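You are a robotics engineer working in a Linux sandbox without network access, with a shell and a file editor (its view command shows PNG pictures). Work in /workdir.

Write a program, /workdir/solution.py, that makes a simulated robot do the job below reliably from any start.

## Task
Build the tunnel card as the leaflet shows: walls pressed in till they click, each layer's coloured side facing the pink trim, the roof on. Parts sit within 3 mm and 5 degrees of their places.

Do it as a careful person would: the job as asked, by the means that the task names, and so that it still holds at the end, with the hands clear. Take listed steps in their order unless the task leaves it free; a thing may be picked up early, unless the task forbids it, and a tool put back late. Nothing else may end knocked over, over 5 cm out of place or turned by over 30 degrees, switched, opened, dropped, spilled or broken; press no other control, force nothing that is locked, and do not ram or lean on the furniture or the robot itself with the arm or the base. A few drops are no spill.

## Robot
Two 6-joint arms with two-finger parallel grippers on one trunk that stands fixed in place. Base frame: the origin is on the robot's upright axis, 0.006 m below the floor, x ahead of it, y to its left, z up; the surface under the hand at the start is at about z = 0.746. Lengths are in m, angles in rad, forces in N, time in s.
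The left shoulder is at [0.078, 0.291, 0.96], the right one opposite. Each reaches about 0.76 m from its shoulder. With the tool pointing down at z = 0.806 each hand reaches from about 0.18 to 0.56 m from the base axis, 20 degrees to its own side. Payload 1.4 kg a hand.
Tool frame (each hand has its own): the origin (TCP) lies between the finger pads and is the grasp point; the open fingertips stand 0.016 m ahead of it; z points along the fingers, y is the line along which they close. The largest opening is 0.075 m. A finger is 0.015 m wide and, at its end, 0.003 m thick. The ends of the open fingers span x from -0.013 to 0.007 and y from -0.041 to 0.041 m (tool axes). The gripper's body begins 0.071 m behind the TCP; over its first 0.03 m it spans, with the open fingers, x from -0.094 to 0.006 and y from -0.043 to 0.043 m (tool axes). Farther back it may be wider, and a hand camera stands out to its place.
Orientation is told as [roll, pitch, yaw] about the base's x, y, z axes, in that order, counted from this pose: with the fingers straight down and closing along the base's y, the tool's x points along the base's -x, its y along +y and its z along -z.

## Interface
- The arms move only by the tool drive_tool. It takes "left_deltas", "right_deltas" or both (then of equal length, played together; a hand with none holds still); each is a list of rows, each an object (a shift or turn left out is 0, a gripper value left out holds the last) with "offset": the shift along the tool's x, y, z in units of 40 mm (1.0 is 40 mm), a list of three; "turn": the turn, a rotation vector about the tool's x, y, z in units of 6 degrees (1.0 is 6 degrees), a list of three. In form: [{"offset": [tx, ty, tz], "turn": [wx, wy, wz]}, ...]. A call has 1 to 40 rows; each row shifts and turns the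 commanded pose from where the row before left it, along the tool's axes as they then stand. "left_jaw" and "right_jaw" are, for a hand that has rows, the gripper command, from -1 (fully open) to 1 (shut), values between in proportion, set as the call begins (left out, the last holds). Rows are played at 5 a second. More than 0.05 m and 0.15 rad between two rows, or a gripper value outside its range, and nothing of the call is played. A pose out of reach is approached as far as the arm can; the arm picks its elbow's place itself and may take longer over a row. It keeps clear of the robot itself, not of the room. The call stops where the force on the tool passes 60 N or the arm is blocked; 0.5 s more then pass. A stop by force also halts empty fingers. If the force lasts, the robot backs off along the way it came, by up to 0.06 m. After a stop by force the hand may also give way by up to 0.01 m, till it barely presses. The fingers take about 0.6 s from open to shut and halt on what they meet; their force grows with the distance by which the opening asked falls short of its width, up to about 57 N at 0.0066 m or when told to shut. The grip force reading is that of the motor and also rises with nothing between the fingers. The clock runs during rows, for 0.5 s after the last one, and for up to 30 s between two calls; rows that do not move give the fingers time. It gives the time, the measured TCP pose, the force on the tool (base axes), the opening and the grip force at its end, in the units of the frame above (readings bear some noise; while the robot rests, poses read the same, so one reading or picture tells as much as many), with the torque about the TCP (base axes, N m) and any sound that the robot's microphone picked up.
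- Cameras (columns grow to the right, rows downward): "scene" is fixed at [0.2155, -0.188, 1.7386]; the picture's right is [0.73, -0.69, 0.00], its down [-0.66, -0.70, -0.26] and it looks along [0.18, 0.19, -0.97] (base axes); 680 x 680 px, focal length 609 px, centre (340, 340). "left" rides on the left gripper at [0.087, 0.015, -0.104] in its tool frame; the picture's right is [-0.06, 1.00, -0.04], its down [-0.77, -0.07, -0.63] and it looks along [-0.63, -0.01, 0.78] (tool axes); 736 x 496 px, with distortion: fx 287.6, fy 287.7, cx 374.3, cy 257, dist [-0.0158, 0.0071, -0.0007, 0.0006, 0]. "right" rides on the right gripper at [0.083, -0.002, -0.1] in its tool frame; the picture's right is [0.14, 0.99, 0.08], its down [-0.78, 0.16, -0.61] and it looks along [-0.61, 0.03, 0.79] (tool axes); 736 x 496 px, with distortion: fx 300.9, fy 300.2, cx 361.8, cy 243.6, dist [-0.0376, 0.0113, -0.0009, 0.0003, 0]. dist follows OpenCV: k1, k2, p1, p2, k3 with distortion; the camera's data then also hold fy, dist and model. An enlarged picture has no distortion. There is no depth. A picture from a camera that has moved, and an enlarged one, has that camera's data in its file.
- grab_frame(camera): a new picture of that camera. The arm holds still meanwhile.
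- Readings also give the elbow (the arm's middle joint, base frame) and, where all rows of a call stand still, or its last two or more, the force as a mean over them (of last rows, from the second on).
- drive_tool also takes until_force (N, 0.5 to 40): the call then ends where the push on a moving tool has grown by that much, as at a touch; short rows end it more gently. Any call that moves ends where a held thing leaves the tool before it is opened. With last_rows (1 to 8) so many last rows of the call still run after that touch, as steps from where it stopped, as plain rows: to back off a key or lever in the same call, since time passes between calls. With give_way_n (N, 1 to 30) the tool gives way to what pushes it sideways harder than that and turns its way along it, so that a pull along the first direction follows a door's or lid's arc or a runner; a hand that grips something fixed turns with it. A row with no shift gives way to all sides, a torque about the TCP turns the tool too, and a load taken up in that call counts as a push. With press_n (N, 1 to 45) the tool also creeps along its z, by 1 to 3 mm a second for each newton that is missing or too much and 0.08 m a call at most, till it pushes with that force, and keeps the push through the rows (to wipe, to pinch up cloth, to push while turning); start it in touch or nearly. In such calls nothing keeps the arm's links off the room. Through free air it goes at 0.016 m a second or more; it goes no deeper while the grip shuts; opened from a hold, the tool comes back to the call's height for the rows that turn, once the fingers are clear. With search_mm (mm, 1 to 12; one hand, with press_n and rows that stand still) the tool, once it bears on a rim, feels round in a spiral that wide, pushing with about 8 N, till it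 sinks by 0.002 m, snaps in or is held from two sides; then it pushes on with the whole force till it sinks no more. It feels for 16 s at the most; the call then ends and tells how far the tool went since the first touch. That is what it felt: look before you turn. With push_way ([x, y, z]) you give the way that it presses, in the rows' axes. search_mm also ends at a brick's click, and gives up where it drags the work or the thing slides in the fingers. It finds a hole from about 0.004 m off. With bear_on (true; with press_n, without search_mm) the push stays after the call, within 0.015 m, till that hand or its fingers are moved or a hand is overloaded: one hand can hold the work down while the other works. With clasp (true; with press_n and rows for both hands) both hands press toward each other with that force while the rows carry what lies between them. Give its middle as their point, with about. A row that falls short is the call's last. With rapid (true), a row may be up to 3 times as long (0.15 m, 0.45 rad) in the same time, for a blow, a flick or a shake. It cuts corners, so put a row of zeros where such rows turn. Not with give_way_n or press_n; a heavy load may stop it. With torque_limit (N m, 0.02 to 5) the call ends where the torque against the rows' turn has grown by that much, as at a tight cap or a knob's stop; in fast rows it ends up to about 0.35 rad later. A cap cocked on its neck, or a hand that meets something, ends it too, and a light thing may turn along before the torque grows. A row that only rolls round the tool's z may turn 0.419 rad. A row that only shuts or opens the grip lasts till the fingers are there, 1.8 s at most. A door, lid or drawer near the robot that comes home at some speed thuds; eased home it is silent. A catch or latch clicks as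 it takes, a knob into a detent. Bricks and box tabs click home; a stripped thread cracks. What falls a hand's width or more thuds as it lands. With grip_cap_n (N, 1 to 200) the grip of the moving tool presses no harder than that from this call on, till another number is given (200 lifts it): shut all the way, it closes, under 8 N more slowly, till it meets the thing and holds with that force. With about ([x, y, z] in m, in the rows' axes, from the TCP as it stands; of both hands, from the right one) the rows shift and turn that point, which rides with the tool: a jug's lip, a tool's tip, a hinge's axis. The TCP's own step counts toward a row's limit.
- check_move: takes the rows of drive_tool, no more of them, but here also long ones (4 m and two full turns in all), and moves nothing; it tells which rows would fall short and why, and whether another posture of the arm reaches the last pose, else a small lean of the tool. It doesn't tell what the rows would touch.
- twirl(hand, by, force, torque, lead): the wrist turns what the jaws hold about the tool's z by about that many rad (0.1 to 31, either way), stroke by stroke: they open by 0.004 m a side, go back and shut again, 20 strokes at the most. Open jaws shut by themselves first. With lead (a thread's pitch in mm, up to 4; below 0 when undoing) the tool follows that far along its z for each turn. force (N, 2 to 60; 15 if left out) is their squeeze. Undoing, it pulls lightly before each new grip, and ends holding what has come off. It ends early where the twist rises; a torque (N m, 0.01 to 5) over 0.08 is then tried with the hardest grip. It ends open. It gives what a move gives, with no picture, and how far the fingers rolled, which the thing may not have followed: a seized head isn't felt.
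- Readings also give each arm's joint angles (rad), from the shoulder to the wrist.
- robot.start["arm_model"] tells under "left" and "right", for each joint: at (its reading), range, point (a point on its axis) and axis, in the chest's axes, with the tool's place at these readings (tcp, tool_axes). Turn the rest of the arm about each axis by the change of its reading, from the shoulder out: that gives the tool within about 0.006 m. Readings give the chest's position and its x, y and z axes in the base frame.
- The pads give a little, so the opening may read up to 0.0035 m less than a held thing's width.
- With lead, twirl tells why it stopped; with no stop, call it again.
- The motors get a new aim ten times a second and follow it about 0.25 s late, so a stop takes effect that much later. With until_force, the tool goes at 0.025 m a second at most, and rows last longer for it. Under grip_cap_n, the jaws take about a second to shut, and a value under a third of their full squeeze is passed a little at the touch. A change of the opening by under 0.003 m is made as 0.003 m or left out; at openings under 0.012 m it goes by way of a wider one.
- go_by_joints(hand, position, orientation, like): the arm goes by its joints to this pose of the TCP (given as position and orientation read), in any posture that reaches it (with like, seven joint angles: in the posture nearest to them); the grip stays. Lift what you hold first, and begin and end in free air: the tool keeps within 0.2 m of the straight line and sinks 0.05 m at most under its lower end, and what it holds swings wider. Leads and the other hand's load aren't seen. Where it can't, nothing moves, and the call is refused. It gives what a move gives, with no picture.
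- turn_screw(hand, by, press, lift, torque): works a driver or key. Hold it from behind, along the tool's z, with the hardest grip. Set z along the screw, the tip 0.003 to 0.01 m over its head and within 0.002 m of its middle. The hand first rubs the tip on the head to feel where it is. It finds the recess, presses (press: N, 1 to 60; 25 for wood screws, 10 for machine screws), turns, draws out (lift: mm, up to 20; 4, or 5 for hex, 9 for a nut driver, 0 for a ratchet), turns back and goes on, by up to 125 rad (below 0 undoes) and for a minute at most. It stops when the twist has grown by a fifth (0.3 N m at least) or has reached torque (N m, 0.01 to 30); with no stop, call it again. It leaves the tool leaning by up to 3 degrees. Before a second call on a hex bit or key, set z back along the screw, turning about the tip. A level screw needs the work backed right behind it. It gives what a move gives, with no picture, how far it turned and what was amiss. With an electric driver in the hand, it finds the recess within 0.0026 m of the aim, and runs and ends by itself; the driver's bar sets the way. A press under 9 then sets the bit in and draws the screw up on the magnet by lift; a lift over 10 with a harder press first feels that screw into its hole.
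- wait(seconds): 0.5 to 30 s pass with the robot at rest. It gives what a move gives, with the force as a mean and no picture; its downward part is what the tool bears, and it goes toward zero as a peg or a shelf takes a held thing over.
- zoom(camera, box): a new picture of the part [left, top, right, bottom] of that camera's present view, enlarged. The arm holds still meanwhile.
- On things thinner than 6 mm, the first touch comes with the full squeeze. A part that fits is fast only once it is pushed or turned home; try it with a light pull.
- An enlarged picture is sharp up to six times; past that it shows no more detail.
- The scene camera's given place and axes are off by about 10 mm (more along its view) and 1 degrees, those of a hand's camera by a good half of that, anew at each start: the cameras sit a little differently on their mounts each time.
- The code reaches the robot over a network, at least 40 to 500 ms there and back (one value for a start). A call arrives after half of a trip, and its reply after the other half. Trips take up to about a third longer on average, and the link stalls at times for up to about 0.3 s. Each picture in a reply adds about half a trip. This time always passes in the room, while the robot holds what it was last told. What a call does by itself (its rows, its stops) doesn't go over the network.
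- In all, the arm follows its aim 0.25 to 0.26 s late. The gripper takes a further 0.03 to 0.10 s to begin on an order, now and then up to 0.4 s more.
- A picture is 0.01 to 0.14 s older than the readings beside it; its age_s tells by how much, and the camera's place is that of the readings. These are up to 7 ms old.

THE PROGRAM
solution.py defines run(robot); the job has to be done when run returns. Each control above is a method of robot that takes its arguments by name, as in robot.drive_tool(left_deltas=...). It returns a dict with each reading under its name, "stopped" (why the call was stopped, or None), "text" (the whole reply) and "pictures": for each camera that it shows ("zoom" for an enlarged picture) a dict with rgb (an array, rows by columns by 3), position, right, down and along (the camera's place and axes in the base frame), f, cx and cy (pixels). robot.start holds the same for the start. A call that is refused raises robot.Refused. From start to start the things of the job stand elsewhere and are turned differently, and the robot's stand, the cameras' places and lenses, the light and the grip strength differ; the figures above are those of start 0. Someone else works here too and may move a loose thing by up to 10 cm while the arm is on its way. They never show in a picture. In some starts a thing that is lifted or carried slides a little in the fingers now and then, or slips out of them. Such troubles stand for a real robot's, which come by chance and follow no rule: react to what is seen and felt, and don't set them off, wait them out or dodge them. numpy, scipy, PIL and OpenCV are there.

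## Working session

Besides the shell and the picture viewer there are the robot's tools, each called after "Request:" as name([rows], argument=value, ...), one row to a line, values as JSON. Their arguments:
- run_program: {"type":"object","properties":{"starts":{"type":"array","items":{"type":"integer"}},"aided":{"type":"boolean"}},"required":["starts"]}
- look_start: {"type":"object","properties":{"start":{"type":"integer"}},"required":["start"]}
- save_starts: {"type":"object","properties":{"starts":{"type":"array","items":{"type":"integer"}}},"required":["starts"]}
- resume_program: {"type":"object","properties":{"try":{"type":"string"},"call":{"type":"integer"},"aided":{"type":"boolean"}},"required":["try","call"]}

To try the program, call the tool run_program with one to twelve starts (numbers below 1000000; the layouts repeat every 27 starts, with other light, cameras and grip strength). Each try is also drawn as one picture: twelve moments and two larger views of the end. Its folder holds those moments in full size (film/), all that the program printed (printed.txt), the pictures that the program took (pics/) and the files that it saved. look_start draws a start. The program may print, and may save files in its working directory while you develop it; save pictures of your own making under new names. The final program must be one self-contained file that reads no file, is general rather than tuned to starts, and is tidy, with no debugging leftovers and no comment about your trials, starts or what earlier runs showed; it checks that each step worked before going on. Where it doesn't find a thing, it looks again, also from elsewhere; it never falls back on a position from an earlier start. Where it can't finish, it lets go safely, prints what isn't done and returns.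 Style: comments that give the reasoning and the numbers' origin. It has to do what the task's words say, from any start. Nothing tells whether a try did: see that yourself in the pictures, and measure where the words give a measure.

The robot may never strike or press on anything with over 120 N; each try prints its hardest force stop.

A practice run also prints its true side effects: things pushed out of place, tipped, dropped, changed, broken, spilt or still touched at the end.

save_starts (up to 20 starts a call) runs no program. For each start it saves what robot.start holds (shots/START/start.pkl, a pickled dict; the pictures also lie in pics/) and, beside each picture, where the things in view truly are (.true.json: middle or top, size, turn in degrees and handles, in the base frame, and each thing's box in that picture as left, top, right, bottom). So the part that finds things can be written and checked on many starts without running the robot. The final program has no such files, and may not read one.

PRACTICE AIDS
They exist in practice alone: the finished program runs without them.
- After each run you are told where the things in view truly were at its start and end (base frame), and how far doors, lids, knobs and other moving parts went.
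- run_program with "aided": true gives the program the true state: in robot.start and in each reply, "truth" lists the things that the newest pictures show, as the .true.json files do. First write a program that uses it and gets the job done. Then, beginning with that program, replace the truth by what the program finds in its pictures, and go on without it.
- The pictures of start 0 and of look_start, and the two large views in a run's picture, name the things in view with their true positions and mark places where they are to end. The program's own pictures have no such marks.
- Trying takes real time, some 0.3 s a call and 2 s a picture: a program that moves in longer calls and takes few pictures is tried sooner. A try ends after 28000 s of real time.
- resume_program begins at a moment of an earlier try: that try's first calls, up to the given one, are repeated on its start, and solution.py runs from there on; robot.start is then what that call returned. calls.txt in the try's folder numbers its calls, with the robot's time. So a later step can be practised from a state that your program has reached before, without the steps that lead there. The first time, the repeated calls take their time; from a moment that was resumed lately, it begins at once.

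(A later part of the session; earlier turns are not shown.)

```bash
cd /workdir && cat src/f_cell.py src/g_find.py src/h_plan.py
```

```text
class Cell:
    """The robot and what it knows of the board and the things on it."""

    def __init__(self, robot):
        self.robot, self.state = robot, robot.start
        self.random = np.random.default_rng(0)
        # Till it is seen, the board is taken to lie in the middle of both arms' reach.
        self.stand, self.scale = inverse(pose((460, 0, 750))), 0.96
        self.arms = [Arm(self, "left"), Arm(self, "right")]
        self.board = Body(np.eye(4), board_shape(), "board")
        self.base = Body(np.eye(4), base_shape(), "base")
        self.parts, self.clicks = [], 0
        self.drawn = False              # whether the board has been drawn nearer
        self.sightings = []             # (arm, joint readings, its camera's pose as seen)

    def note(self, reply):
        self.state = reply
        self.clicks += "snap" in reply["text"] or "click" in reply["text"]
        for arm in self.arms:
            if arm.held:
                arm.held.T = arm.tool() @ arm.grip
        return reply

    def other(self, arm):
        return self.arms[arm is self.arms[0]]

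    def bodies(self):
        return [self.board, self.base] + self.parts

    def built(self):
        return [part for part in self.parts if part.placed]

    def seat(self, part):
        """Where the part is to end. Layers and roof go in at the walls' tops, which may lean."""
        T = self.base.T @ part.place
        walls = [wall for wall in self.built() if wall.kind == "wall"]
        if part.kind == "wall" or len(walls) < 2:
            return T
        left, right = (carry(inverse(self.base.T) @ wall.T, WALL_HEIGHT * UP) for wall in walls)
        x, y = (left + right)[:2] / 2 - (SLOT_X, 0)
        return stepped(T, (x, y, 0, 0, 0, (right[0] - left[0]) / (2 * SLOT_Y)))

    # ----- learning the arms' errors

    def calibrate(self):
        """Fit the board's place, the kit's size and both arms' errors to all sightings."""
        # How large each may be: the board lies level; the joints' zeros are off by degrees.
        arm_slack = [3, 3, 3, .006, .006, .006, .02, .02, .02, .05, .05, .05,
                     1e-6, .001, .001, .004, .004, 1e-6, 1, 1, 1, .005, .005, .005]
        slack = np.r_[0.05, 300, 300, 30, 0.002, 0.002, 0.3, arm_slack, arm_slack]
        noise = np.array([0.6, 0.6, 0.6, 0.003, 0.003, 0.003])
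        for _ in range(2):
            J, misses = (np.array(x) / noise[:, None] for x in
                         zip(*(self.sighting_error(*s) for s in self.sightings)))
            level = Rotation.from_matrix(self.stand[:3, :3]).as_rotvec()[:2]
            now = np.r_[self.scale - 0.96, 0, 0, self.stand[2, 3] + 750, level, 0,
                        np.ravel([arm.errors for arm in self.arms])]
            weight = np.ones(len(J))
            for _ in range(4):
                A, b = (J * weight[:, None, None]).reshape(-1, len(slack)), misses.ravel()
                step = np.linalg.solve(A.T @ J.reshape(A.shape) + np.diag(slack ** -2),
                                       A.T @ b - now / slack ** 2)
                weight = 1 / (1 + ((misses[..., 0] - J @ step) ** 2).mean(1) / 4)
            self.scale += step[0]
            self.stand = stepped(np.eye(4), step[1:7]) @ self.stand
            for arm, change in zip(self.arms, step[7:].reshape(2, 4, 6)):
                arm.errors += change

    def sighting_error(self, arm, q, camera):
        """How the modelled tool moves with each unknown, and how far it is from the seen one."""
        foot = arm.foot()
        T, pivots, axes, loads = arm.chain(q + arm.joint_errors(q))
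        T, pivots, axes = stepped(foot @ T, arm.errors[3]), carry(foot, pivots), axes @ foot[:3, :3].T
        joints = np.r_[np.cross(axes, T[:3, 3] - pivots).T, axes.T]
        own = np.c_[motion(foot @ pose((60, 300 * arm.side, 960)), T[:3, 3]),
                    joints, joints * loads, motion(T, T[:3, 3])]
        J = np.c_[np.r_[-camera[:3, 3], 0, 0, 0], motion(np.eye(4), T[:3, 3]),
                  own * (arm is self.arms[0]), own * (arm is self.arms[1])]
        step = step_between(T, scaled(camera, self.scale) @ inverse(arm.mount))
        return J, (step.reshape(2, 3) @ T[:3, :3].T).reshape(6, 1)

    def learn(self, arm, view):
        """Take in where a picture has shown the arm's camera to be."""
        q = arm.solve(arm.reading())[0]
        self.sightings = [s for s in self.sightings
                          if s[0] is not arm or np.abs(s[1] - q).max() > 0.05]
        self.sightings.append((arm, q, view.T))
        kept = self.other(arm).camera()
        self.calibrate()
        self.pin(arm, view.T)
        if self.other(arm).sighted():
            self.pin(self.other(arm), kept)

    def pin(self, arm, camera):
        arm.rest = np.zeros(6)
        seen = scaled(camera, self.scale) @ inverse(arm.mount)
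        arm.rest = step_between(scaled(arm.tool(), self.scale), seen)

    # ----- pictures

    def photograph(self, camera, T, points=None):
        """A picture from a camera that is at T; enlarged, if it need only show these points."""
        if points is None:
            view = View(T, self.robot.grab_frame(camera=camera)["pictures"][camera])
        else:
            whole = View(T, self.robot.start["pictures"][camera])
            uv = np.clip(whole.project(carry(inverse(T), points)), 0, whole.size)
            half = whole.size / 2 * np.clip(((np.ptp(uv, axis=0) + 20) / whole.size).max(), 0.2, 1)
            middle = np.clip((uv.min(0) + uv.max(0)) / 2, half, whole.size - half)
            box = [int(v) for v in (*(middle - half), *(middle + half))]
            view = View(T, self.robot.zoom(camera=camera, box=box)["pictures"]["zoom"])
        for arm in self.arms:
            view.cover(*arm.balls())
        return view

    def find_board(self, view, mm, degrees):
        """Place a camera whose pose is only roughly known. Gives the share of edges found."""
        start, results = view.T, [(0, view.T)]
        while len(results) < 7 and results[-1][0] < 0.8:
            view.T = start
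            place_by_colour(view, self.bodies(), mm, degrees, self.random)
            view.expect(view.T, 20, 5)
            found = fit([view], self.bodies(), [self.board, self.base], [view], WIDE)
            results.append((found[self.board], view.T))
        found, view.T = best(results)
        return found

    def find_parts(self, view):
        """The same for a picture that shows little of the board: by all that stands on it."""
        resting = [body for body in self.bodies() if all(body is not arm.held for arm in self.arms)]
        start, results = view.T, [(0, view.T)]
        while len(results) < 40 and results[-1][0] < 0.72:
            step = self.random.normal(size=6) * [5, 5, 5, 0.01, 0.01, 0.01]
            view.expect(stepped(start, step), 8, 1.5)
            results.append((fit([view], self.bodies(), resting, [view], WIDE)["all"], view.T))
        LOG('  by parts', np.sort([r[0] for r in results])[-8:])  # DEV
        found, view.T = best(results)
        return found

    def glance(self, arm):
        """A picture from a hand, with its camera placed by what is in it. A true fit finds over
        0.65 of the edges; one that is a grid square off, under 0.56."""
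        view = self.photograph(arm.name, arm.camera())
        if arm.sighted():
            means = (lambda: fit([view], self.bodies(), [self.board], [view])[self.board],
                     lambda: self.find_board(view, 10, 2), lambda: self.find_parts(view))
        else:
            slack = ((25, 25, 15), 3) if self.sightings else ((45, 70, 20), (3, 3, 6))
            means = (lambda: self.find_board(view, *slack),)
        for place in means:
            view.expect(arm.camera(), 2, 0.5)
            found = place()
            LOG('glance' if found > 0.62 else '  wide', arm.name, found, SIX(inverse(arm.camera()) @ view.T), self.scale)  # DEV
            if found > 0.62:
                view.sure = True
                self.learn(arm, view)
                return view
        view.T = arm.camera()
        return view

    def calibrate_mount(self, arm):
        """The camera's given place is some millimetres off; the fingers in its picture tell how."""
        view = View(np.eye(4), self.robot.grab_frame(camera=arm.name)["pictures"][arm.name])
        fingers = Body(np.eye(4), finger_shape(arm.opening()))
        fingers.expect(inverse(arm.mount), 6, 0.6)
        search(fingers, [view], [], self.random)
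        found = fit([view], [], [fingers], [fingers], (4, 3, 2, 1.5))[fingers]
        LOG('mount', arm.name, found, step_between(fingers.expected, fingers.T) / [1, 1, 1, DEG, DEG, DEG])  # DEV
        if found > 0.75:
            arm.mount = inverse(fingers.T)
        return found > 0.75

    # ----- keeping clear

    def clearance(self, arm, T, opening=None, ignore=(), beside=None, grip=None):
        """The least gap between the hand at T, with what it holds, and all else. The other arm,
        given as balls, is kept 15 mm farther off than things are."""
        centres, radii = arm.balls(T, opening)
        if grip is not None:
            part, G = grip
            hull = carry(T @ G, part.shape.hull)
            centres, radii = np.r_[centres, hull], np.r_[radii, np.zeros(len(hull))]
            ignore = (*ignore, part)
        x, z = centres[:, 0], centres[:, 2]
        # The leaflet stands at least 15 mm behind the board and leans back by over 25 degrees.
        gaps = [z - radii, (165 - x) * 0.9 + z * 0.42 - radii]
        for body in self.bodies():
            if body not in ignore:
                p, boxes = carry(inverse(body.T), centres)[:, None], body.shape.boxes
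                outside = np.maximum(np.maximum(boxes[:, :3] - p, p - boxes[:, 3:]), 0)
                gaps.append(np.sqrt((outside ** 2).sum(2).min(1)) - radii)
        if beside is not None:
            gaps.append((cdist(centres, beside[0]) - beside[1]).min(1) - radii - 15)
        return np.min(gaps)

    def travel(self, arm, goal, opening=None):
        """Move to a pose by a way that is in reach and clear of everything."""
        start, beside = arm.tool(), self.other(arm).balls()
        grip = (arm.held, arm.grip) if arm.held else None
        widths = [arm.opening()] + ([] if opening is None else [opening])

        def room(T):
            return min(self.clearance(arm, T, w, beside=beside, grip=grip) for w in widths)

        # Less than the gap asked for is kept only close to an end that itself has less.
        ends = [(T[:3, 3], room(T), arm.joints_for(T)[1]) for T in (start, goal)]

        def free(A, B, keep):
            for T in between(A, B, 10):
                need = min(keep, *(gap - 1 + keep / 100 * np.linalg.norm(T[:3, 3] - p)
                                   for p, gap, _ in ends))
                if arm.joints_for(T)[1] < min(4, *(e[2] - 1 for e in ends)) or room(T) < need:
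                    return False
            return True

        for keep, way in self.ways(arm, start, goal):
            if all(free(A, B, keep) for A, B in zip([start] + way, way + [goal])):
                LOG('travel', arm.name, keep, len(way), goal[:3, 3])  # DEV
                return arm.move(*way, goal, pace=18 if arm.held else 30, opening=opening)
        raise Trouble(f"no free way for the {arm.name} arm")

    def ways(self, arm, start, goal):
        """The gap to keep and the poses to pass: none, then over the top, then ever wider
        detours. The wider gap allows for a part that slides down in the fingers."""
        for keep in (24, 12):
            yield keep, []
            for back, up in product((0, 40, 80), (0, 20, 45, 80, 120)):
                z = max(start[2, 3], goal[2, 3]) + up
                yield keep, [shifted(T, (-back, 0, z - T[2, 3])) for T in (start, goal)]
        q = (arm.joints_for(start)[0] + arm.joints_for(goal)[0]) / 2
        middle = scaled(arm.foot() @ arm.chain(q)[0], 1 / self.scale)
        for spread in np.linspace(0, 1, 150):
            a, b, c = self.random.normal((-30, 20 * arm.side, 50), 50, (3, 3)) * spread
            yield 12, [shifted(start, a * [0.4, 0.4, 1]), shifted(middle, 1.5 * b),
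                       shifted(goal, c * [0.4, 0.4, 1])]


# ---------------------------------------------------------------------------------------------
# Finding the board and the parts
# ---------------------------------------------------------------------------------------------

def viewpoint(arm, target, distance, tilt, towards):
    """The tool pose from which the target is seen 20 degrees off the fingers' direction, that
    is in the middle of the half of the picture that the fingers leave free."""
    T = pose(turn=pointing(tilt, towards))
    sight = T[:3, :3] @ (-np.sin(20 * DEG), 0, np.cos(20 * DEG))
    return shifted(T, np.array(target) - distance * sight - arm.camera(T)[:3, 3])


def look_from(cell, arm, target, distance, tilt, towards, room=25):
    """Go to the free viewpoint nearest to the one wished for, and take a picture. If the board
    is not made out in it, other viewpoints are tried."""
    beside, tried = cell.other(arm).balls(), []
    changes = cell.random.normal(size=(400, 3)) * np.linspace(0, 3, 400)[:, None]
    for change in sorted(changes, key=np.linalg.norm):
        # From more than 70 degrees to the side the layers are seen only edge on.
        wish = (distance, tilt, towards) + change * (25, 8, 12)
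        T = viewpoint(arm, target, *wish[:2], np.clip(wish[2], -70, 70))
        new = len(tried) < 4 and all(np.linalg.norm(change - old) > 2 for old in tried)
        if new and arm.joints_for(T)[1] > 12 and cell.clearance(arm, T, 75, beside=beside) > room:
            cell.travel(arm, T, 75)
            view = cell.glance(arm)
            if view.sure:
                return view
            tried.append(change)
    raise Trouble(f"the {arm.name} arm finds no view of the board")


def park(cell, arm):
    """Draw the arm back to its own side, out of the other one's way."""
    T = pose((270, 300 * arm.side, 990), pointing(10, -30 * arm.side))
    cell.travel(arm, scaled(arm.foot() @ T, 1 / cell.scale))


class Part(Body):
    """A part to be built in. place: its pose on the base. rim: how far above that place its foot
    meets the rim that it has to pass. turns: the turns that leave it looking the same."""

    def __init__(self, kind, name, stand, place):
        shape, grasps, self.rim, self.play = {
            "wall": (wall_shape(), wall_grasps(), BASE_TOP - SLOT_FLOOR, (0.5, 0.5)),
            "layer": (layer_shape(None), layer_grasps(), SLOT_FLOOR + WALL_HEIGHT - BASE_TOP, (0.45, 1.2)),
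            "roof": (roof_shape(), roof_grasps(), ROOF_POCKET, (0.6, 0.6))}[kind]
        super().__init__(pose(stand), shape, name)
        self.kind, self.grasps, self.place = kind, grasps, pose(place)
        self.placed, self.clicked, self.setbacks = False, False, 0
        self.bow = 0                    # how far a seated layer's middle bulges along x
        self.arm = None                 # the arm that held it last
        self.turns = [np.eye(4)] + [HALF_TURN] * (kind != "layer")


def look_around(cell):
    """Pictures of each half of the board from several sides. From these alone it is worked out
    where the board lies and how the arms err."""
    cell.sightings, views = [], {}
    for arm in cell.arms:
        park(cell, arm)
    for arm in cell.arms:
        s = arm.side
        views[s] = [look_from(cell, arm, (x, y * s, 0), distance, tilt, towards * s, room)
                    for x, y, distance, tilt, towards, room in
                    ((-20, 80, 430, 15, -30, 110), (0, 200, 380, 5, 0, 90), (0, 30, 360, 25, -70, 70),
                     (0, 280, 350, 20, 20, 60), (40, 200, 340, 15, -45, 50))]
        park(cell, arm)
    return views


def survey(cell):
    """Find the board and the parts on it, and put these in the leaflet's order."""
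    walls = [Part("wall", name, (*stand, 0), (SLOT_X, SLOT_Y * np.sign(stand[1]), SLOT_FLOOR))
             for name, stand in zip(("left wall", "right wall"), WALL_STANDS)]
    layers = [Part("layer", "layer", (*stand, 0), (SLOT_X, 0, BASE_TOP)) for stand in LAYER_STANDS]
    roof = Part("roof", "roof", ROOF_STAND, (SLOT_X, 0, SLOT_FLOOR + WALL_HEIGHT - ROOF_POCKET))
    cell.parts = walls + layers + [roof]
    for arm in cell.arms:
        # Dark fingers may not stand out from what lies behind them; then from another place.
        if not cell.calibrate_mount(arm):
            park(cell, arm)
            cell.calibrate_mount(arm)
    views = look_around(cell)
    for part in cell.parts:
        seen = views[np.sign(part.T[1, 3])]
        if part.kind == "layer":
            still_there(cell, part, seen)
        else:
            hunt(part, seen[1:], cell.bodies(), *all_round([part.T], 50, 48 if part is roof else 18))
    # Light and cameras shift the colours, so the five are matched with the leaflet as a whole.
    faces = {layer: face_colour(cell, layer, views[1] + views[-1]) for layer in layers}
    layers = max(permutations(layers), key=lambda order: sum(
        unit(faces[layer]) @ unit(colour) for layer, (_, _, colour) in zip(order, LAYERS)))
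    for groove, (layer, (name, window, _)) in enumerate(zip(layers, LAYERS)):
        LOG('colour', name, faces[layer], layer.T[:2, 3])  # DEV
        layer.name, layer.shape = name + " layer", layer_shape(window)
        layer.place[0, 3] += GROOVE_PITCH * (2 - groove)
    cell.parts = [*walls, *layers, roof]
    SNAP('survey', views[1] + views[-1], cell.bodies())  # DEV


def seek(cell, part):
    """Look for a part that is not where it was."""
    x, y = part.T[:2, 3]
    arm = cell.arms[int(y < 0)]
    views = [look_from(cell, arm, (x, y, 0), 360, tilt, towards * arm.side, 70)
             for tilt, towards in ((5, 0), (20, 20), (20, -50))]
    part.T = shifted(levelled(part.T), 8 * UP * (part.kind == "roof"))
    # Walls and layers look alike, so the edges of the other parts are left out of the pictures.
    known = [body for body in cell.bodies() if body is not part]
    for view in views:
        points = np.vstack([carry(b.T, edge_points(b, view, known, gap=2)[0]) for b in known[1:]])
        view.cover(points, np.full(len(points), 1.5))
    found = hunt(part, views, cell.bodies(), *all_round([part.T], 100, 48))
    SNAP('hunted ' + part.name, views, cell.bodies())  # DEV
    if found < 0.6: raise ValueError('lost')  # DEV
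    if found < 0.6:
        raise Trouble(f"the {part.name} is not to be found")


def face_colour(cell, layer, views):
    """The colour of the band above the layer's window, on the side towards the robot."""
    points = carry(layer.T, list(product([-1.6], range(-50, 51, 4), (82, 85))))
    samples = [np.ones((1, 3))]
    for view in views:
        at, eye = view.pixel(view.project(carry(inverse(view.T), points))), view.T[:3, 3]
        facing = unit(points - eye) @ layer.T[:3, 0] > 0.25
        samples.append(view.rgb[at][facing & ~hidden(points, eye, cell.bodies()) & (view.usable[at] > 0)])
    return np.median(np.vstack(samples), axis=0)


def still_there(cell, part, views):
    """Measure a part anew where it was last seen at rest. A layer may lean in its stand."""
    if part.kind == "layer":
        part.expect(part.T, (0.4, 1.5, 0.3), (0.2, 2, 0.3))
    else:
        part.expect(part.T, (1.5, 1.5, 0.4), (0.5, 0.5, 1))
    found = locate(part, views, cell.bodies(), cell.random)
    SNAP('there ' + part.name, views, cell.bodies())  # DEV
    if found < 0.55:
        part.T = part.expected
    return found >= 0.55


def measure_tunnel(cell, views):
    """Find where the base has crept or been pushed to, with all that is built on it."""
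    base, shape = cell.base, Shape()
    shape.edges, shape.boxes = list(base.shape.edges), list(base.shape.boxes)
    for part in cell.built():
        place = np.tile(part.place[:3, 3], 2)
        shape.boxes += list(part.shape.boxes + place)
        if part.kind == "wall":
            shape.edges += list(part.shape.edges + np.r_[place, np.zeros(8)])
    tunnel = Body(base.T, shape.done(), "tunnel")
    bodies = [cell.board, tunnel] + [part for part in cell.parts if not part.placed]
    tunnel.expect(levelled(base.T), (2, 2, 0.2), (0.1, 0.1, 1))
    if locate(tunnel, views, bodies, cell.random, 0.72) < 0.5 \
            and hunt(tunnel, views, bodies, *all_round([levelled(base.T)], 100, 30)) < 0.5:
        SNAP('no tunnel', views, cell.bodies())  # DEV
        raise Trouble("the base is not to be seen")
    moved = tunnel.T @ inverse(base.T)
    for body in [base] + cell.built():
        body.T = moved @ body.T


def levelled(T):
    """The nearest pose that lies flat on the board."""
    return pose(T[:3, 3] * [1, 1, 0], UP * np.arctan2(T[1, 0], T[0, 0]))


def refine(cell, views, part):
    """Adjust cameras, base, walls and this part together: how they lie to each other then
    comes out to about 0.2 mm, better than where any of them is."""
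    walls = [wall for wall in cell.built() if wall.kind == "wall"]
    cell.base.expect(levelled(cell.base.T), (2, 2, 0.2), (0.1, 0.1, 1))
    for wall in walls:
        wall.expect(cell.seat(wall), 0.3, 0.3)
    for view in views:
        view.expect(view.T, 1, 0.3)
    things = [cell.base, *walls, part]
    return fit(views, cell.bodies(), [cell.board] + things, views + things, NARROW)[part]


# ---------------------------------------------------------------------------------------------
# Choosing grasps. The board lies at the edge of the arms' reach, so the tool has to be tilted,
# and a part that one hand can take may have to be put in by the other.
# ---------------------------------------------------------------------------------------------

# T: the tool in the part's axes. width: what lies between the fingers. cost: how much worse than
# an upright grasp at the middle it is; costs are added up over a plan.
Grasp = namedtuple("Grasp", "T width cost")
HALF_TURN = pose(turn=UP * np.pi)
LIFT = 28       # takes a part out of its stand, which is 18 high, even if the arm trails


def wall_grasps():
    return [Grasp(pose((x, 0, 86), pointing(tilt, 0)), 12, tilt / 10 - x / 8)
            for tilt in range(0, 66, 5) for x in (-2, -12)]


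def layer_grasps():
    """By the band above the window, with the tool tilted within the layer's plane."""
    return [Grasp(pose((0, y * side, 81), pointing(tilt, -90 * side)), 3,
                  abs(tilt) / 20 + (y / 35) ** 2 + (tilt < 0) + (y * tilt < 0))
            for side in (1, -1) for tilt in range(-38, 75, 8) for y in range(-51, 52, 17)]


def roof_grasps():
    """Across its width; or, where that is out of reach, by an end, with a finger in the window."""
    across = [Grasp(pose((0, y * side, z), pointing(tilt, -90 * side)), 59,
                    abs(tilt) / 20 + (y / 40) ** 2 + (z - 11) / 2 + (tilt < 0))
              for side in (1, -1) for tilt in range(-32, 57, 8) for y in range(-60, 61, 20)
              for z in (11, 13) if y * tilt >= 0]
    ends = [Grasp(pose((-tilt / 3, y, z), pointing(tilt, 0)), 25, 5 + tilt / 20 + (z - 11) / 2)
            for y in (-62.5, 62.5) for tilt in range(0, 49, 8) for z in (13, 18)]
    return across + ends


def gape(grasp):
    """The opening with which to come at a part."""
    return min(grasp.width + 20, 75)


def effort(cell, arm, poses, opening, **others):
    """A cost that grows as reach or room get tight at any of these tool poses."""
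    reach = min(arm.joints_for(T)[1] for T in poses)
    if reach < 3:
        return np.inf
    room = min(cell.clearance(arm, T, opening, **others) for T in poses)
    return 40 / reach + 8 / room if room > 1.2 else np.inf


def approach(T):
    """From where the hand comes to a grasp: half from above, half along its fingers."""
    return shifted(T, 30 * (UP - T[:3, 2]))


def ways_to_take(cell, part):
    """Cost, arm, grasp and the part's pose for each way to take the part."""
    ways = []
    for arm, grasp, turn in product(cell.arms, part.grasps, part.turns):
        T = part.T @ turn @ grasp.T
        cost = effort(cell, arm, [T, shifted(T, LIFT * UP), approach(T)], gape(grasp))
        ways.append((cost, arm, grasp, part.T @ turn))
    return [way for way in ways if way[0] < np.inf]


def effort_to_put(cell, arm, part, grasp):
    """From above its opening down to its seat or, for a layer, to where it may jam."""
    poses = [shifted(cell.seat(part), height * UP) @ grasp.T
             for height in (part.rim + 16, max(part.rim - 45, 0))]
    return effort(cell, arm, poses, grasp.width + 8, ignore=[part]) + grasp.cost


def meeting_place(cell, part, giver, given, taker, grasp):
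    """A pose of the part, in free air, at which one hand can take it from the other."""
    beside = giver.hand(given.T, given.width + 12)
    centres, radii = taker.hand(grasp.T, gape(grasp))
    if (cdist(centres, beside[0]) - beside[1] - radii[:, None]).min() < 8:
        return None
    places = []
    for step in cell.random.normal((-70, 0, 150, 0, -0.2, 0), (60, 70, 25, .2, .25, .25), (150, 6)):
        P = pose(step[:3], step[3:])
        reach = min(arm.joints_for(T)[1] for arm, g in ((giver, given), (taker, grasp))
                    for T in (P @ g.T, approach(P @ g.T)))
        places.append((min(reach, 40) - 20 * np.linalg.norm(step[3:]), P))
    for merit, P in sorted(places, key=lambda place: -place[0])[:30]:
        if merit > 5 and min(cell.clearance(arm, P @ g.T, gape(g), grip=(part, inverse(g.T)))
                             for arm, g in ((giver, given), (taker, grasp))) > 25:
            return P
    return None


def plan(cell, part):
    """The least cost, that way to take the part, and a handover (pose, new grasp) if needed."""
    takes = ways_to_take(cell, part)
    plans = [(way[0] + effort_to_put(cell, way[1], part, way[2]), way, None) for way in takes]
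    if min([cost for cost, _, _ in plans], default=np.inf) > 14:
        puts = [(effort_to_put(cell, arm, part, grasp), arm, grasp)
                for arm, grasp in product(cell.arms, part.grasps)]
        plans += [(way[0] + way[2].cost / 2 + cost + 6, way, grasp)
                  for way in takes for cost, arm, grasp in puts if arm is not way[1]]
    # After a setback, chance has a say, so that the same thing is not tried over and over.
    plans.sort(key=lambda entry: entry[0] + part.setbacks * cell.random.normal())
    for cost, way, grasp in plans:
        if cost == np.inf:
            break
        arm = way[1]
        place = None if grasp is None else meeting_place(cell, part, arm, way[2], cell.other(arm), grasp)
        if grasp is None or place is not None:
            LOG('plan', part.name, cost, arm.name, GR(way[2].T), *(('HAND', GR(grasp.T), SIX(place)) if grasp else ()))  # DEV
            return cost, way[1:], grasp and (place, grasp)
    return np.inf, None, None
```

```bash
cd /workdir && cat src/i_job.py
```

```text
# ---------------------------------------------------------------------------------------------
# Handling the parts
# ---------------------------------------------------------------------------------------------

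def hold(arm, part, grasp):
    """Note that the fingers have shut on the part, which squares it between them."""
    slip = step_between(part.T @ grasp.T, arm.tool()) * [1, 0, 1, 0, 1, 0]
    arm.held, arm.grasp, arm.grip = part, grasp, inverse(stepped(grasp.T, slip))
    part.T, part.arm = arm.tool() @ arm.grip, arm


def gripping(arm):
    """The pads give, so the opening reads up to a millimetre or two less than the part is wide."""
    width = arm.grasp.width * arm.cell.scale
    return max(width - 3.5, 0.9) < arm.opening() < width + 2


def check_hold(arm):
    if not gripping(arm):
        raise Trouble(f"the {arm.held.name} is not in the fingers")


def close_in(arm, T):
    """From the approach, bring the open fingers round a thing and shut them."""
    arm.move(shifted(T, 0.6 * (approach(T) - T)[:3, 3]), T, pace=8)
    arm.settle(T)
    if abs(step_between(T, arm.tool())[1]) > 3:
        arm.move(approach(T), pace=8)
        raise Trouble(f"the {arm.name} hand does not get to its grasp")
    arm.set_jaws(0)
    LOG('closed', arm.opening(), SIX(inverse(T) @ arm.tool()))  # DEV


def take(cell, part, arm, grasp, P):
    """Take the part, which lies at P, and lift it clear of its stand."""
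    part.T = P
    cell.travel(arm, approach(P @ grasp.T), gape(grasp))
    if not still_there(cell, part, [cell.glance(arm)]):
        raise Trouble(f"the {part.name} has been moved")
    T = part.T @ grasp.T
    close_in(arm, T)
    hold(arm, part, grasp)
    arm.move(shifted(T, LIFT * UP), pace=6)
    # The board is loose, and would be dragged along by a part that has jammed in it.
    if (arm.tool() - T)[2, 3] < LIFT / 2:
        arm.move(T, pace=6)
        let_go(arm)
        raise Trouble(f"the {part.name} sticks in its stand")
    check_hold(arm)


def draw_nearer(cell, arm):
    """Draw the arm's end of the board nearer by the empty stand of its wall. With 40 mm there,
    no corner of the board goes as far as 5 cm."""
    x, y = WALL_STANDS[cell.arms.index(arm)]
    T = min((pose((x - 13.5, y, 21), pointing(tilt, 0)) for tilt in range(0, 50, 10)),
            key=lambda T: effort(cell, arm, [T, approach(T)], 53) + T[2, 2] * 5)
    park(cell, cell.other(arm))
    cell.travel(arm, approach(T), 53)
    cell.glance(arm)
    close_in(arm, T)
    cell.drawn = True
    # The wrist gives by centimetres before the board slides, so the pull grows bit by bit.
    for _ in range(15):
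        step = step_between(arm.tool(), shifted(T, (-40, 0, 0)))
        if (T - arm.tool())[0, 3] < 36:
            arm.move(stepped(arm.tool(), step * min(12 / np.linalg.norm(step), 1)), pace=5, nudge=True)
            LOG('  draw', SIX(inverse(T) @ arm.tool()), cell.state[arm.name + '_force'], arm.opening())  # DEV
    arm.move(arm.tool(), pace=5)
    arm.set_jaws(53)
    # Till it is seen again, the board is taken to have turned about its other end.
    pivot, turn = pose((0, -y, 0)), UP * (arm.tool() - T)[0, 3] / (2 * y)
    arm.move(shifted(arm.tool(), 30 * UP), shifted(arm.tool(), 60 * UP), pace=8)
    cell.stand = turned(pivot, turn) @ inverse(pivot) @ cell.stand
    look_around(cell)


def let_go(arm):
    """Open a little, draw the fingers off and open wide."""
    arm.held = None
    arm.set_jaws(min(arm.grasp.width + 8, 75))
    arm.move(shifted(arm.tool(), 12 * UP), approach(arm.tool()), pace=8)


def watch(cell, arm, views):
    """Measure in pictures from both hands where the held part and the tunnel are."""
    part, pictures = arm.held, list(views.values())
    check_hold(arm)
    measure_tunnel(cell, pictures)
    # A held part stays flat against the pads, but it can slide and swivel between them.
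    hold(arm, part, arm.grasp)
    for mm, degrees, searches in ((4, 2, 2), (7, 4, 5), (14, 10, 10)):
        part.expect(arm.tool() @ arm.grip, (mm, 0.5, mm), (0.5, degrees, 0.5), inverse(arm.grip))
        if locate(part, pictures, cell.bodies(), cell.random, 0.72, searches) > 0.66:
            break
    found = refine(cell, pictures, part)
    for each, view in views.items():
        cell.pin(each, view.T)
    if part.kind == "layer" and found < 0.88:
        found, part.T = best([(found - 0.08, part.T), find_foot(cell, arm, pictures)])
    LOG('watch', part.name, found, SIX(inverse(mouth(cell, part)) @ part.T), 'slid', SIX(inverse(arm.tool() @ arm.grip) @ part.T), 'base', SIX(cell.base.T)[[0, 1, 5]])  # DEV
    SNAP('watch ' + part.name, pictures, cell.bodies())  # DEV
    return found > 0.58


def find_foot(cell, arm, views):
    """A layer that has buckled stays bent by some degrees, each side by itself. Then its pose is
    taken from the corners of its foot, beginning with the one that both cameras see."""
    flat = arm.tool() @ arm.grip
    others = [body for body in cell.bodies() if body is not arm.held]
    near = 1 if carry(inverse(flat), arm.camera()[:3, 3])[1] > 0 else -1
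    shift, tips, shares = np.zeros(3), {}, []
    for side, mm in ((near, (4, 1, 1.5)), (-near, (4, 0.3, 1))):
        corner = Body(flat, corner_shape(side), "corner")
        corner.expect(flat @ pose(shift + (0, side * LAYER_WIDTH / 2, 0)), mm, (0.5, 4, 3))
        shares.append(locate(corner, views, others + [corner], cell.random, 0.82, 8))
        shift = step_between(corner.expected, corner.T)[:3] * [0, 1, 1]
        tips[side] = carry(inverse(flat), corner.T[:3, 3])
    turn = np.cross((0, 1, 0), unit(tips[1] - tips[-1]))
    return min(shares), flat @ pose((tips[1] + tips[-1]) / 2, turn)


def close_ups(cell, part):
    """Enlarged pictures of the part and what is under it, from hands that have moved
    little since they last saw the board."""
    zone = carry(part.T, np.r_[part.shape.hull, part.shape.hull - 22 * UP])
    views = {arm: cell.photograph(arm.name, arm.camera(), zone) for arm in cell.arms}
    for arm, view in views.items():
        view.expect(view.T, 0.7, 0.25)
        fit([view], cell.bodies(), [cell.board, cell.base, *cell.built()[:2]], [view])
        cell.pin(arm, view.T)
    return views


def remeasure_grip(cell, arm, glances=None):
    if not (glances and watch(cell, arm, glances) or watch(cell, arm, close_ups(cell, arm.held))):
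        raise Trouble(f"the {arm.held.name} is not to be seen in the fingers")
    arm.grip = inverse(arm.tool()) @ arm.held.T


def hand_over(cell, giver, place, grasp):
    part, taker = giver.held, cell.other(giver)
    cell.travel(giver, place @ inverse(giver.grip))
    view = look_from(cell, taker, carry(place, 50 * UP), 300, 35, -55 * taker.side)
    remeasure_grip(cell, giver, {taker: view, giver: cell.glance(giver)})
    T = part.T @ grasp.T
    cell.travel(taker, approach(T), gape(grasp))
    cell.glance(taker)
    close_in(taker, T)
    hold(taker, part, grasp)
    check_hold(taker)
    let_go(giver)
    check_hold(taker)
    park(cell, giver)
    return taker


def mouth(cell, part):
    """The pose at which the part's foot is just about to enter its slot, grooves or pockets."""
    return shifted(cell.seat(part), part.rim * UP)


def steer(arm, goal, down, gain, pace=4):
    """Lower the held part, and take away a share of its error beside the goal's upright line.
    Gives its new step from the goal."""
    off = step_between(goal, arm.tool() @ arm.grip)
    off = np.r_[off[:2] * (1 - gain), off[2] - down, off[3:] * (1 - gain)]
    arm.move(stepped(goal, off) @ inverse(arm.grip), pace=pace, nudge=True)
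    check_hold(arm)
    return step_between(goal, arm.held.T)


def foot_errors(part, off):
    """How far a small step takes each point of the part's foot."""
    return off[:3] + np.cross(off[3:], part.shape.hull[part.shape.hull[:, 2] == 0])


def entered(cell, part):
    """Whether all of the part's foot lies below the rim, and in the right opening."""
    errors = foot_errors(part, step_between(mouth(cell, part), part.T))
    return errors[:, 2].max() < -2 and np.abs(errors[:, :2]).max() < 3


def peck(arm, goal):
    """Lower the part in small steps, steering it over its opening. The joints stick and slip by
    about as much as the parts have play, so it may land on the rim. Then it lags behind or,
    if it is a layer, bows and skids aside, and the push is taken off it again."""
    part, waited = arm.held, 0
    off = step_between(goal, part.T)
    aim = off[2]
    while off[2] > (-6 if part.kind == "layer" else -3.5):
        miss = (np.abs(foot_errors(part, off)).max(0)[:2] / part.play).max()
        wait = miss > 1 + max(off[2] - 2, 0) and off[2] > 0.8 and waited < 5
        down = 0 if wait else max(1.6, off[2] - 4)
        off = steer(arm, goal, down, 0.7 if off[2] > 0.3 else 0.2)
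        aim, waited = off[2] if off[2] > 1.2 else aim - down, waited + wait
        LOG('  peck', round(aim, 1), off / [1, 1, 1, DEG, DEG, DEG], arm.cell.state[arm.name + '_force'])  # DEV
        if (aim < -3 and off[2] - aim > 3.5) or (off[2] < 0 and abs(off[0]) > 2.3) \
                or arm.cell.state[arm.name + "_force"][2] > 9:
            return arm.move(shifted(goal, (off[2] + 1) * UP) @ inverse(arm.grip), pace=4)


def thread(cell, arm):
    """Bring the held part over its place and start it in. After a miss it is lifted off again:
    rubbing it about on the rim would only drag the loose base along."""
    part, observer = arm.held, cell.other(arm)

    def over(height):
        return shifted(mouth(cell, part), height * UP) @ inverse(arm.grip)

    for _ in range(3):
        height = next((h for h in (28, 22) if arm.joints_for(over(h))[1] > 3), 16)
        cell.travel(arm, over(height))
        check_hold(arm)
        target = mouth(cell, part)[:3, 3] * [1, 1, 0.8] + 15 * UP
        view = look_from(cell, observer, target, 280, 35, 55 * arm.side)
        remeasure_grip(cell, arm, {observer: view, arm: cell.glance(arm)})
        if np.linalg.norm(step_between(mouth(cell, part), part.T)[:2]) < 15:
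            break
        park(cell, observer)
    for attempt in range(12):
        arm.move(over(7), pace=5)
        remeasure_grip(cell, arm)
        # If the pictures mislead by a few tenths, aiming a little beside the mark makes up for it.
        scatter = cell.random.normal(size=6) * min(attempt, 6) * [0.08, 0.08, 0, 0, 0, 0.001]
        peck(arm, stepped(mouth(cell, part), scatter))
        if entered(cell, part) and watch(cell, arm, close_ups(cell, part)) and entered(cell, part):
            LOG('IN', part.name, attempt)  # DEV
            return
        arm.move(shifted(arm.tool(), 8 * UP), pace=5, nudge=True)
    raise Trouble(f"the {part.name} did not go in")


def press(cell, arm, part, T):
    """With the tool stopped at T, push ever harder: a wall till it clicks (push fits take 38 N at
    most), a layer lightly. If the fingers slide or the part gives way, that is the end of it."""
    force, clicks, strayed = 0, cell.clicks, 0
    while cell.clicks == clicks and force < (45 if part.kind == "wall" else 6) and strayed < 12:
        force += 3
        strayed = arm.bear_down(T, part.T[:3, 3] if arm.held else carry(T, 16 * UP),
                                (force - 1.5, force))
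        LOG('  press', force, strayed, cell.state[arm.name + '_force'])  # DEV
    arm.bear_down(T, T[:3, 3], np.linspace(force, 0, 8)[1:])
    part.clicked |= cell.clicks > clicks
    LOG('PRESSED', part.name, force, strayed, cell.clicks - clicks)  # DEV


def push_on_top(cell, arm, part):
    """Press a part that the fingers can't hold well enough with their shut tips."""
    T = part.T @ arm.grasp.T
    while cell.clearance(arm, T, 0) < 0:
        T = shifted(T, UP)
    cell.travel(arm, shifted(T, 12 * UP), 0)
    arm.settle(shifted(T, 3 * UP))
    press(cell, arm, part, shifted(T, (cell.seat(part) - part.T)[2, 3] * UP))
    arm.move(shifted(T, 12 * UP), approach(T), pace=8)


def loosen(cell, arm, part, guide):
    """A layer that has caught and cocked jams like a drawer, and pushing only buckles it. So it is
    taken again, raised a little and set straight; then let go, or first guided past that spot."""
    T = part.T @ arm.grasp.T
    cell.travel(arm, approach(T), gape(arm.grasp))
    close_in(arm, T)
    hold(arm, part, arm.grasp)
    if gripping(arm):
        height = min(step_between(cell.seat(part), part.T)[2], part.rim - 12)
        goal = stepped(shifted(cell.seat(part), height * UP),
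                       cell.random.normal(size=6) * [0.3, 0.5, 0, 0.003, 0, 0.003])
        arm.move(shifted(goal, 6 * UP) @ inverse(arm.grip), pace=3, nudge=True)
        steer(arm, goal, 0, 0.7)
        if guide:
            peck(arm, goal)
    LOG('LOOSEN', part.name, SIX(inverse(cell.seat(part)) @ part.T))  # DEV
    let_go(arm)


def straighten(cell, arm, part):
    """A layer may end bowed towards the one behind. A fingertip goes in between them near the
    wall, where there is room, and strokes to the middle; there the fingers pinch it flat."""
    def stroke(tilt):
        tip = pose(turn=pointing(tilt, -90 * arm.side)) @ pose(-17 * UP)
        return [cell.seat(part) @ shifted(tip, (-0.5, y * arm.side, LAYER_HEIGHT + z))
                for y, z in ((-43, 25), (-43, 6), (-43, -3), (0, -3), (0, 30))]

    layers = [layer for layer in cell.parts if layer.kind == "layer"]
    above, near, start, end, away = stroke(min(range(0, 61, 10), key=lambda tilt: (
        effort(cell, arm, stroke(tilt), 9, ignore=layers) + tilt / 10)))
    cell.travel(arm, above, 9)
    arm.move(near, pace=6)
    cell.glance(arm)
    arm.settle(near, 0.8)
    arm.move(start, pace=3, nudge=True)
    LOG('STROKE', GR(start), SIX(inverse(cell.seat(part)) @ arm.tool() @ pose(17 * UP))[:3], cell.state[arm.name + '_force'])  # DEV
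    # A tip that has landed on an edge would drag the tunnel along.
    if (arm.tool() - start)[2, 3] > 1.8:
        return arm.move(above, away, pace=8)
    arm.move(end, pace=4, nudge=True)
    arm.settle(end, 0.8)
    arm.set_jaws(0)
    LOG('PINCH', arm.opening(), SIX(inverse(cell.seat(part)) @ arm.tool() @ pose(17 * UP))[:3], cell.state[arm.name + '_force'])  # DEV
    arm.set_jaws(8)
    arm.move(away, pace=5)


def find_bow(cell, part, views):
    """Measure how far a layer at its seat is bowed; a flat layer is then a poor likeness of it."""
    top = Body(part.T, top_shape(), "top")
    top.expect(shifted(cell.seat(part), LAYER_HEIGHT * UP), (1.5, 0.01, 0.2), (0.1, 0.1, 3))
    others = [body for body in cell.bodies() if body is not part]
    found = locate(top, views, others + [top], cell.random, 0.88, 3)
    part.bow = step_between(top.expected, top.T)[0]
    part.T = shifted(cell.seat(part), step_between(cell.seat(part), part.T)[2] * UP)
    return found


def find_at_seat(cell, part):
    """Look for a part that was let go, at its seat and all along its way there."""
    glances = [cell.glance(arm) for arm in cell.arms]
    part.T, part.bow = cell.seat(part), 0
    measure_tunnel(cell, glances)
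    views = []
    for part.T in (cell.seat(part), mouth(cell, part)):
        views += close_ups(cell, part).values()
        results = []
        for height in range(0, part.rim + 4, 8):
            # The less of it is in, the more it can lean. At its seat, fewer of its edges stand out.
            part.expect(shifted(cell.seat(part), height * UP), (0.7, 0.7, 2.5), 0.7 + height / part.rim)
            found = locate(part, views, cell.bodies(), cell.random)
            results.append((found + 0.05 * (height == 0), part.T))
        part.expect(best(results)[1], 1, 1)
        found = refine(cell, views, part)
        LOG('  scan', np.array([r[0] for r in results]))  # DEV
        if found > 0.78:
            break
    if part.kind == "layer" and found > 0.45 and step_between(cell.seat(part), part.T)[2] < 5:
        found = max(found, find_bow(cell, part, views))
        LOG('BOW', part.name, part.bow)  # DEV
    LOG('PLACED', part.name, found, SIX(inverse(cell.base.T @ part.place) @ part.T), 'base', SIX(cell.base.T)[[0, 1, 5]])  # DEV
    SNAP('placed ' + part.name, views, cell.bodies())  # DEV
    return found > 0.55


def send_home(cell, part):
    """See that a part that is started in has gone all the way, and help it if it has not."""
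    for attempt in range(15):
        if not find_at_seat(cell, part) or not entered(cell, part):
            raise Trouble(f"the {part.name} is not in its place")
        arm, height = part.arm, step_between(cell.seat(part), part.T)[2]
        # Half the 3 mm that are allowed is aimed at, and a little more is settled for later.
        leeway = min(1.5 + 0.15 * attempt, 2.5)
        if abs(part.bow) > leeway:
            straighten(cell, arm, part)
        # A click may go unheard, but it also shows: before it, a wall stands 1.4 mm higher.
        elif height < (0.6 if part.kind == "wall" and not part.clicked else leeway):
            part.placed = True
            return
        elif part.kind == "roof":
            break
        elif part.kind == "layer" and \
                cell.clearance(arm, part.T @ arm.grasp.T, 23, ignore=[part]) > 1:
            loosen(cell, arm, part, guide=attempt % 3 > 0)
        else:
            push_on_top(cell, arm, part)
    raise Trouble(f"the {part.name} does not go home")


def install(cell, part):
    """Take the part from wherever it is now and build it in."""
    held = any(arm.held for arm in cell.arms)
    if not held and (part.kind == "roof" or not entered(cell, part)):
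        cost, way, handover = plan(cell, part)
        # So high a cost means that the arm would be within 8 mm of its full stretch.
        if cost > 11 - part.setbacks and part.T[0, 3] > 50 and part.kind != "wall" and not cell.drawn:
            draw_nearer(cell, cell.arms[int(part.T[1, 3] < 0)])
            cost, way, handover = plan(cell, part)
        if way is None:
            raise Trouble(f"the {part.name} can't be taken where it is")
        park(cell, cell.other(way[0]))
        take(cell, part, *way)
        if handover:
            hand_over(cell, part.arm, *handover)
    arm = part.arm
    if arm.held:
        thread(cell, arm)
        # A layer rubs and catches as long as the stiff hand holds it; let go, it slides down.
        if part.kind != "layer":
            press(cell, arm, part, shifted(cell.seat(part), UP) @ inverse(arm.grip))
        let_go(arm)
    send_home(cell, part)


def recover(cell, part):
    """After a mishap: get the hands clear and see where the part is now."""
    part.setbacks += 1
    for arm in cell.arms:
        if arm.held and (arm is not part.arm or not gripping(arm) or entered(cell, part)):
            let_go(arm)
    if any(arm.held for arm in cell.arms):
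        part.arm.move(shifted(part.arm.tool(), 12 * UP), pace=6)
        return park(cell, cell.other(part.arm))
    cell.robot.grab_frame(camera="scene")  # DEV
    for arm in cell.arms:
        park(cell, arm)
    if np.linalg.norm(step_between(cell.seat(part), part.T)[:2]) < 20:
        for arm in cell.arms:
            look_from(cell, arm, carry(cell.base.T, 80 * UP), 300, 35, -55 * arm.side)
        if find_at_seat(cell, part):
            return
        for arm in cell.arms:
            park(cell, arm)
    seek(cell, part)


def set_down(cell, arm):
    """Put the held part on the nearest free spot of the board."""
    part = arm.held
    spots = [shifted(levelled(part.T), (x, y, 4) - part.T[:3, 3] * [1, 1, 0])
             for x, y in product(range(-120, 121, 20), range(-280, 281, 20))]
    for spot in sorted(spots, key=lambda spot: np.linalg.norm((spot - part.T)[:3, 3])):
        T = spot @ inverse(arm.grip)
        if effort(cell, arm, [T], 75, grip=(part, arm.grip)) < 10:
            cell.travel(arm, T)
            arm.move(shifted(T, -4 * UP), pace=2)
            break
    let_go(arm)


def persist(cell, task, *arguments, remedy=None):
    """Do a task, five times at the most, with a remedy after each mishap. Tells whether it worked."""
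    for attempt in range(5):
        try:
            if attempt and remedy:
                remedy(cell, *arguments)
            task(cell, *arguments)
            return True
        except (Trouble, cell.robot.Refused) as trouble:
            LOG('TROUBLE', trouble)  # DEV
            print(f"Setback: {trouble}.")
    return False


def build(cell):
    done = persist(cell, survey) and all(
        persist(cell, install, part, remedy=recover) for part in cell.parts if not part.placed)
    for arm in sorted(cell.arms, key=lambda arm: arm.held is not None):
        if arm.held and not persist(cell, set_down, arm):
            persist(cell, lambda _: let_go(arm))
        persist(cell, park, arm)
    if done:
        print("The tunnel card is built.")
    else:
        print("Not built in:", ", ".join(part.name for part in cell.parts if not part.placed))


def run(robot):
    robot = Spy(robot)  # DEV
    cell = Cell(robot)
    DEV['cell'] = cell  # DEV
    try: return build(cell)  # DEV
    except Exception: LOG(traceback.format_exc()); return print(traceback.format_exc()[-200:])  # DEV
    build(cell)
```

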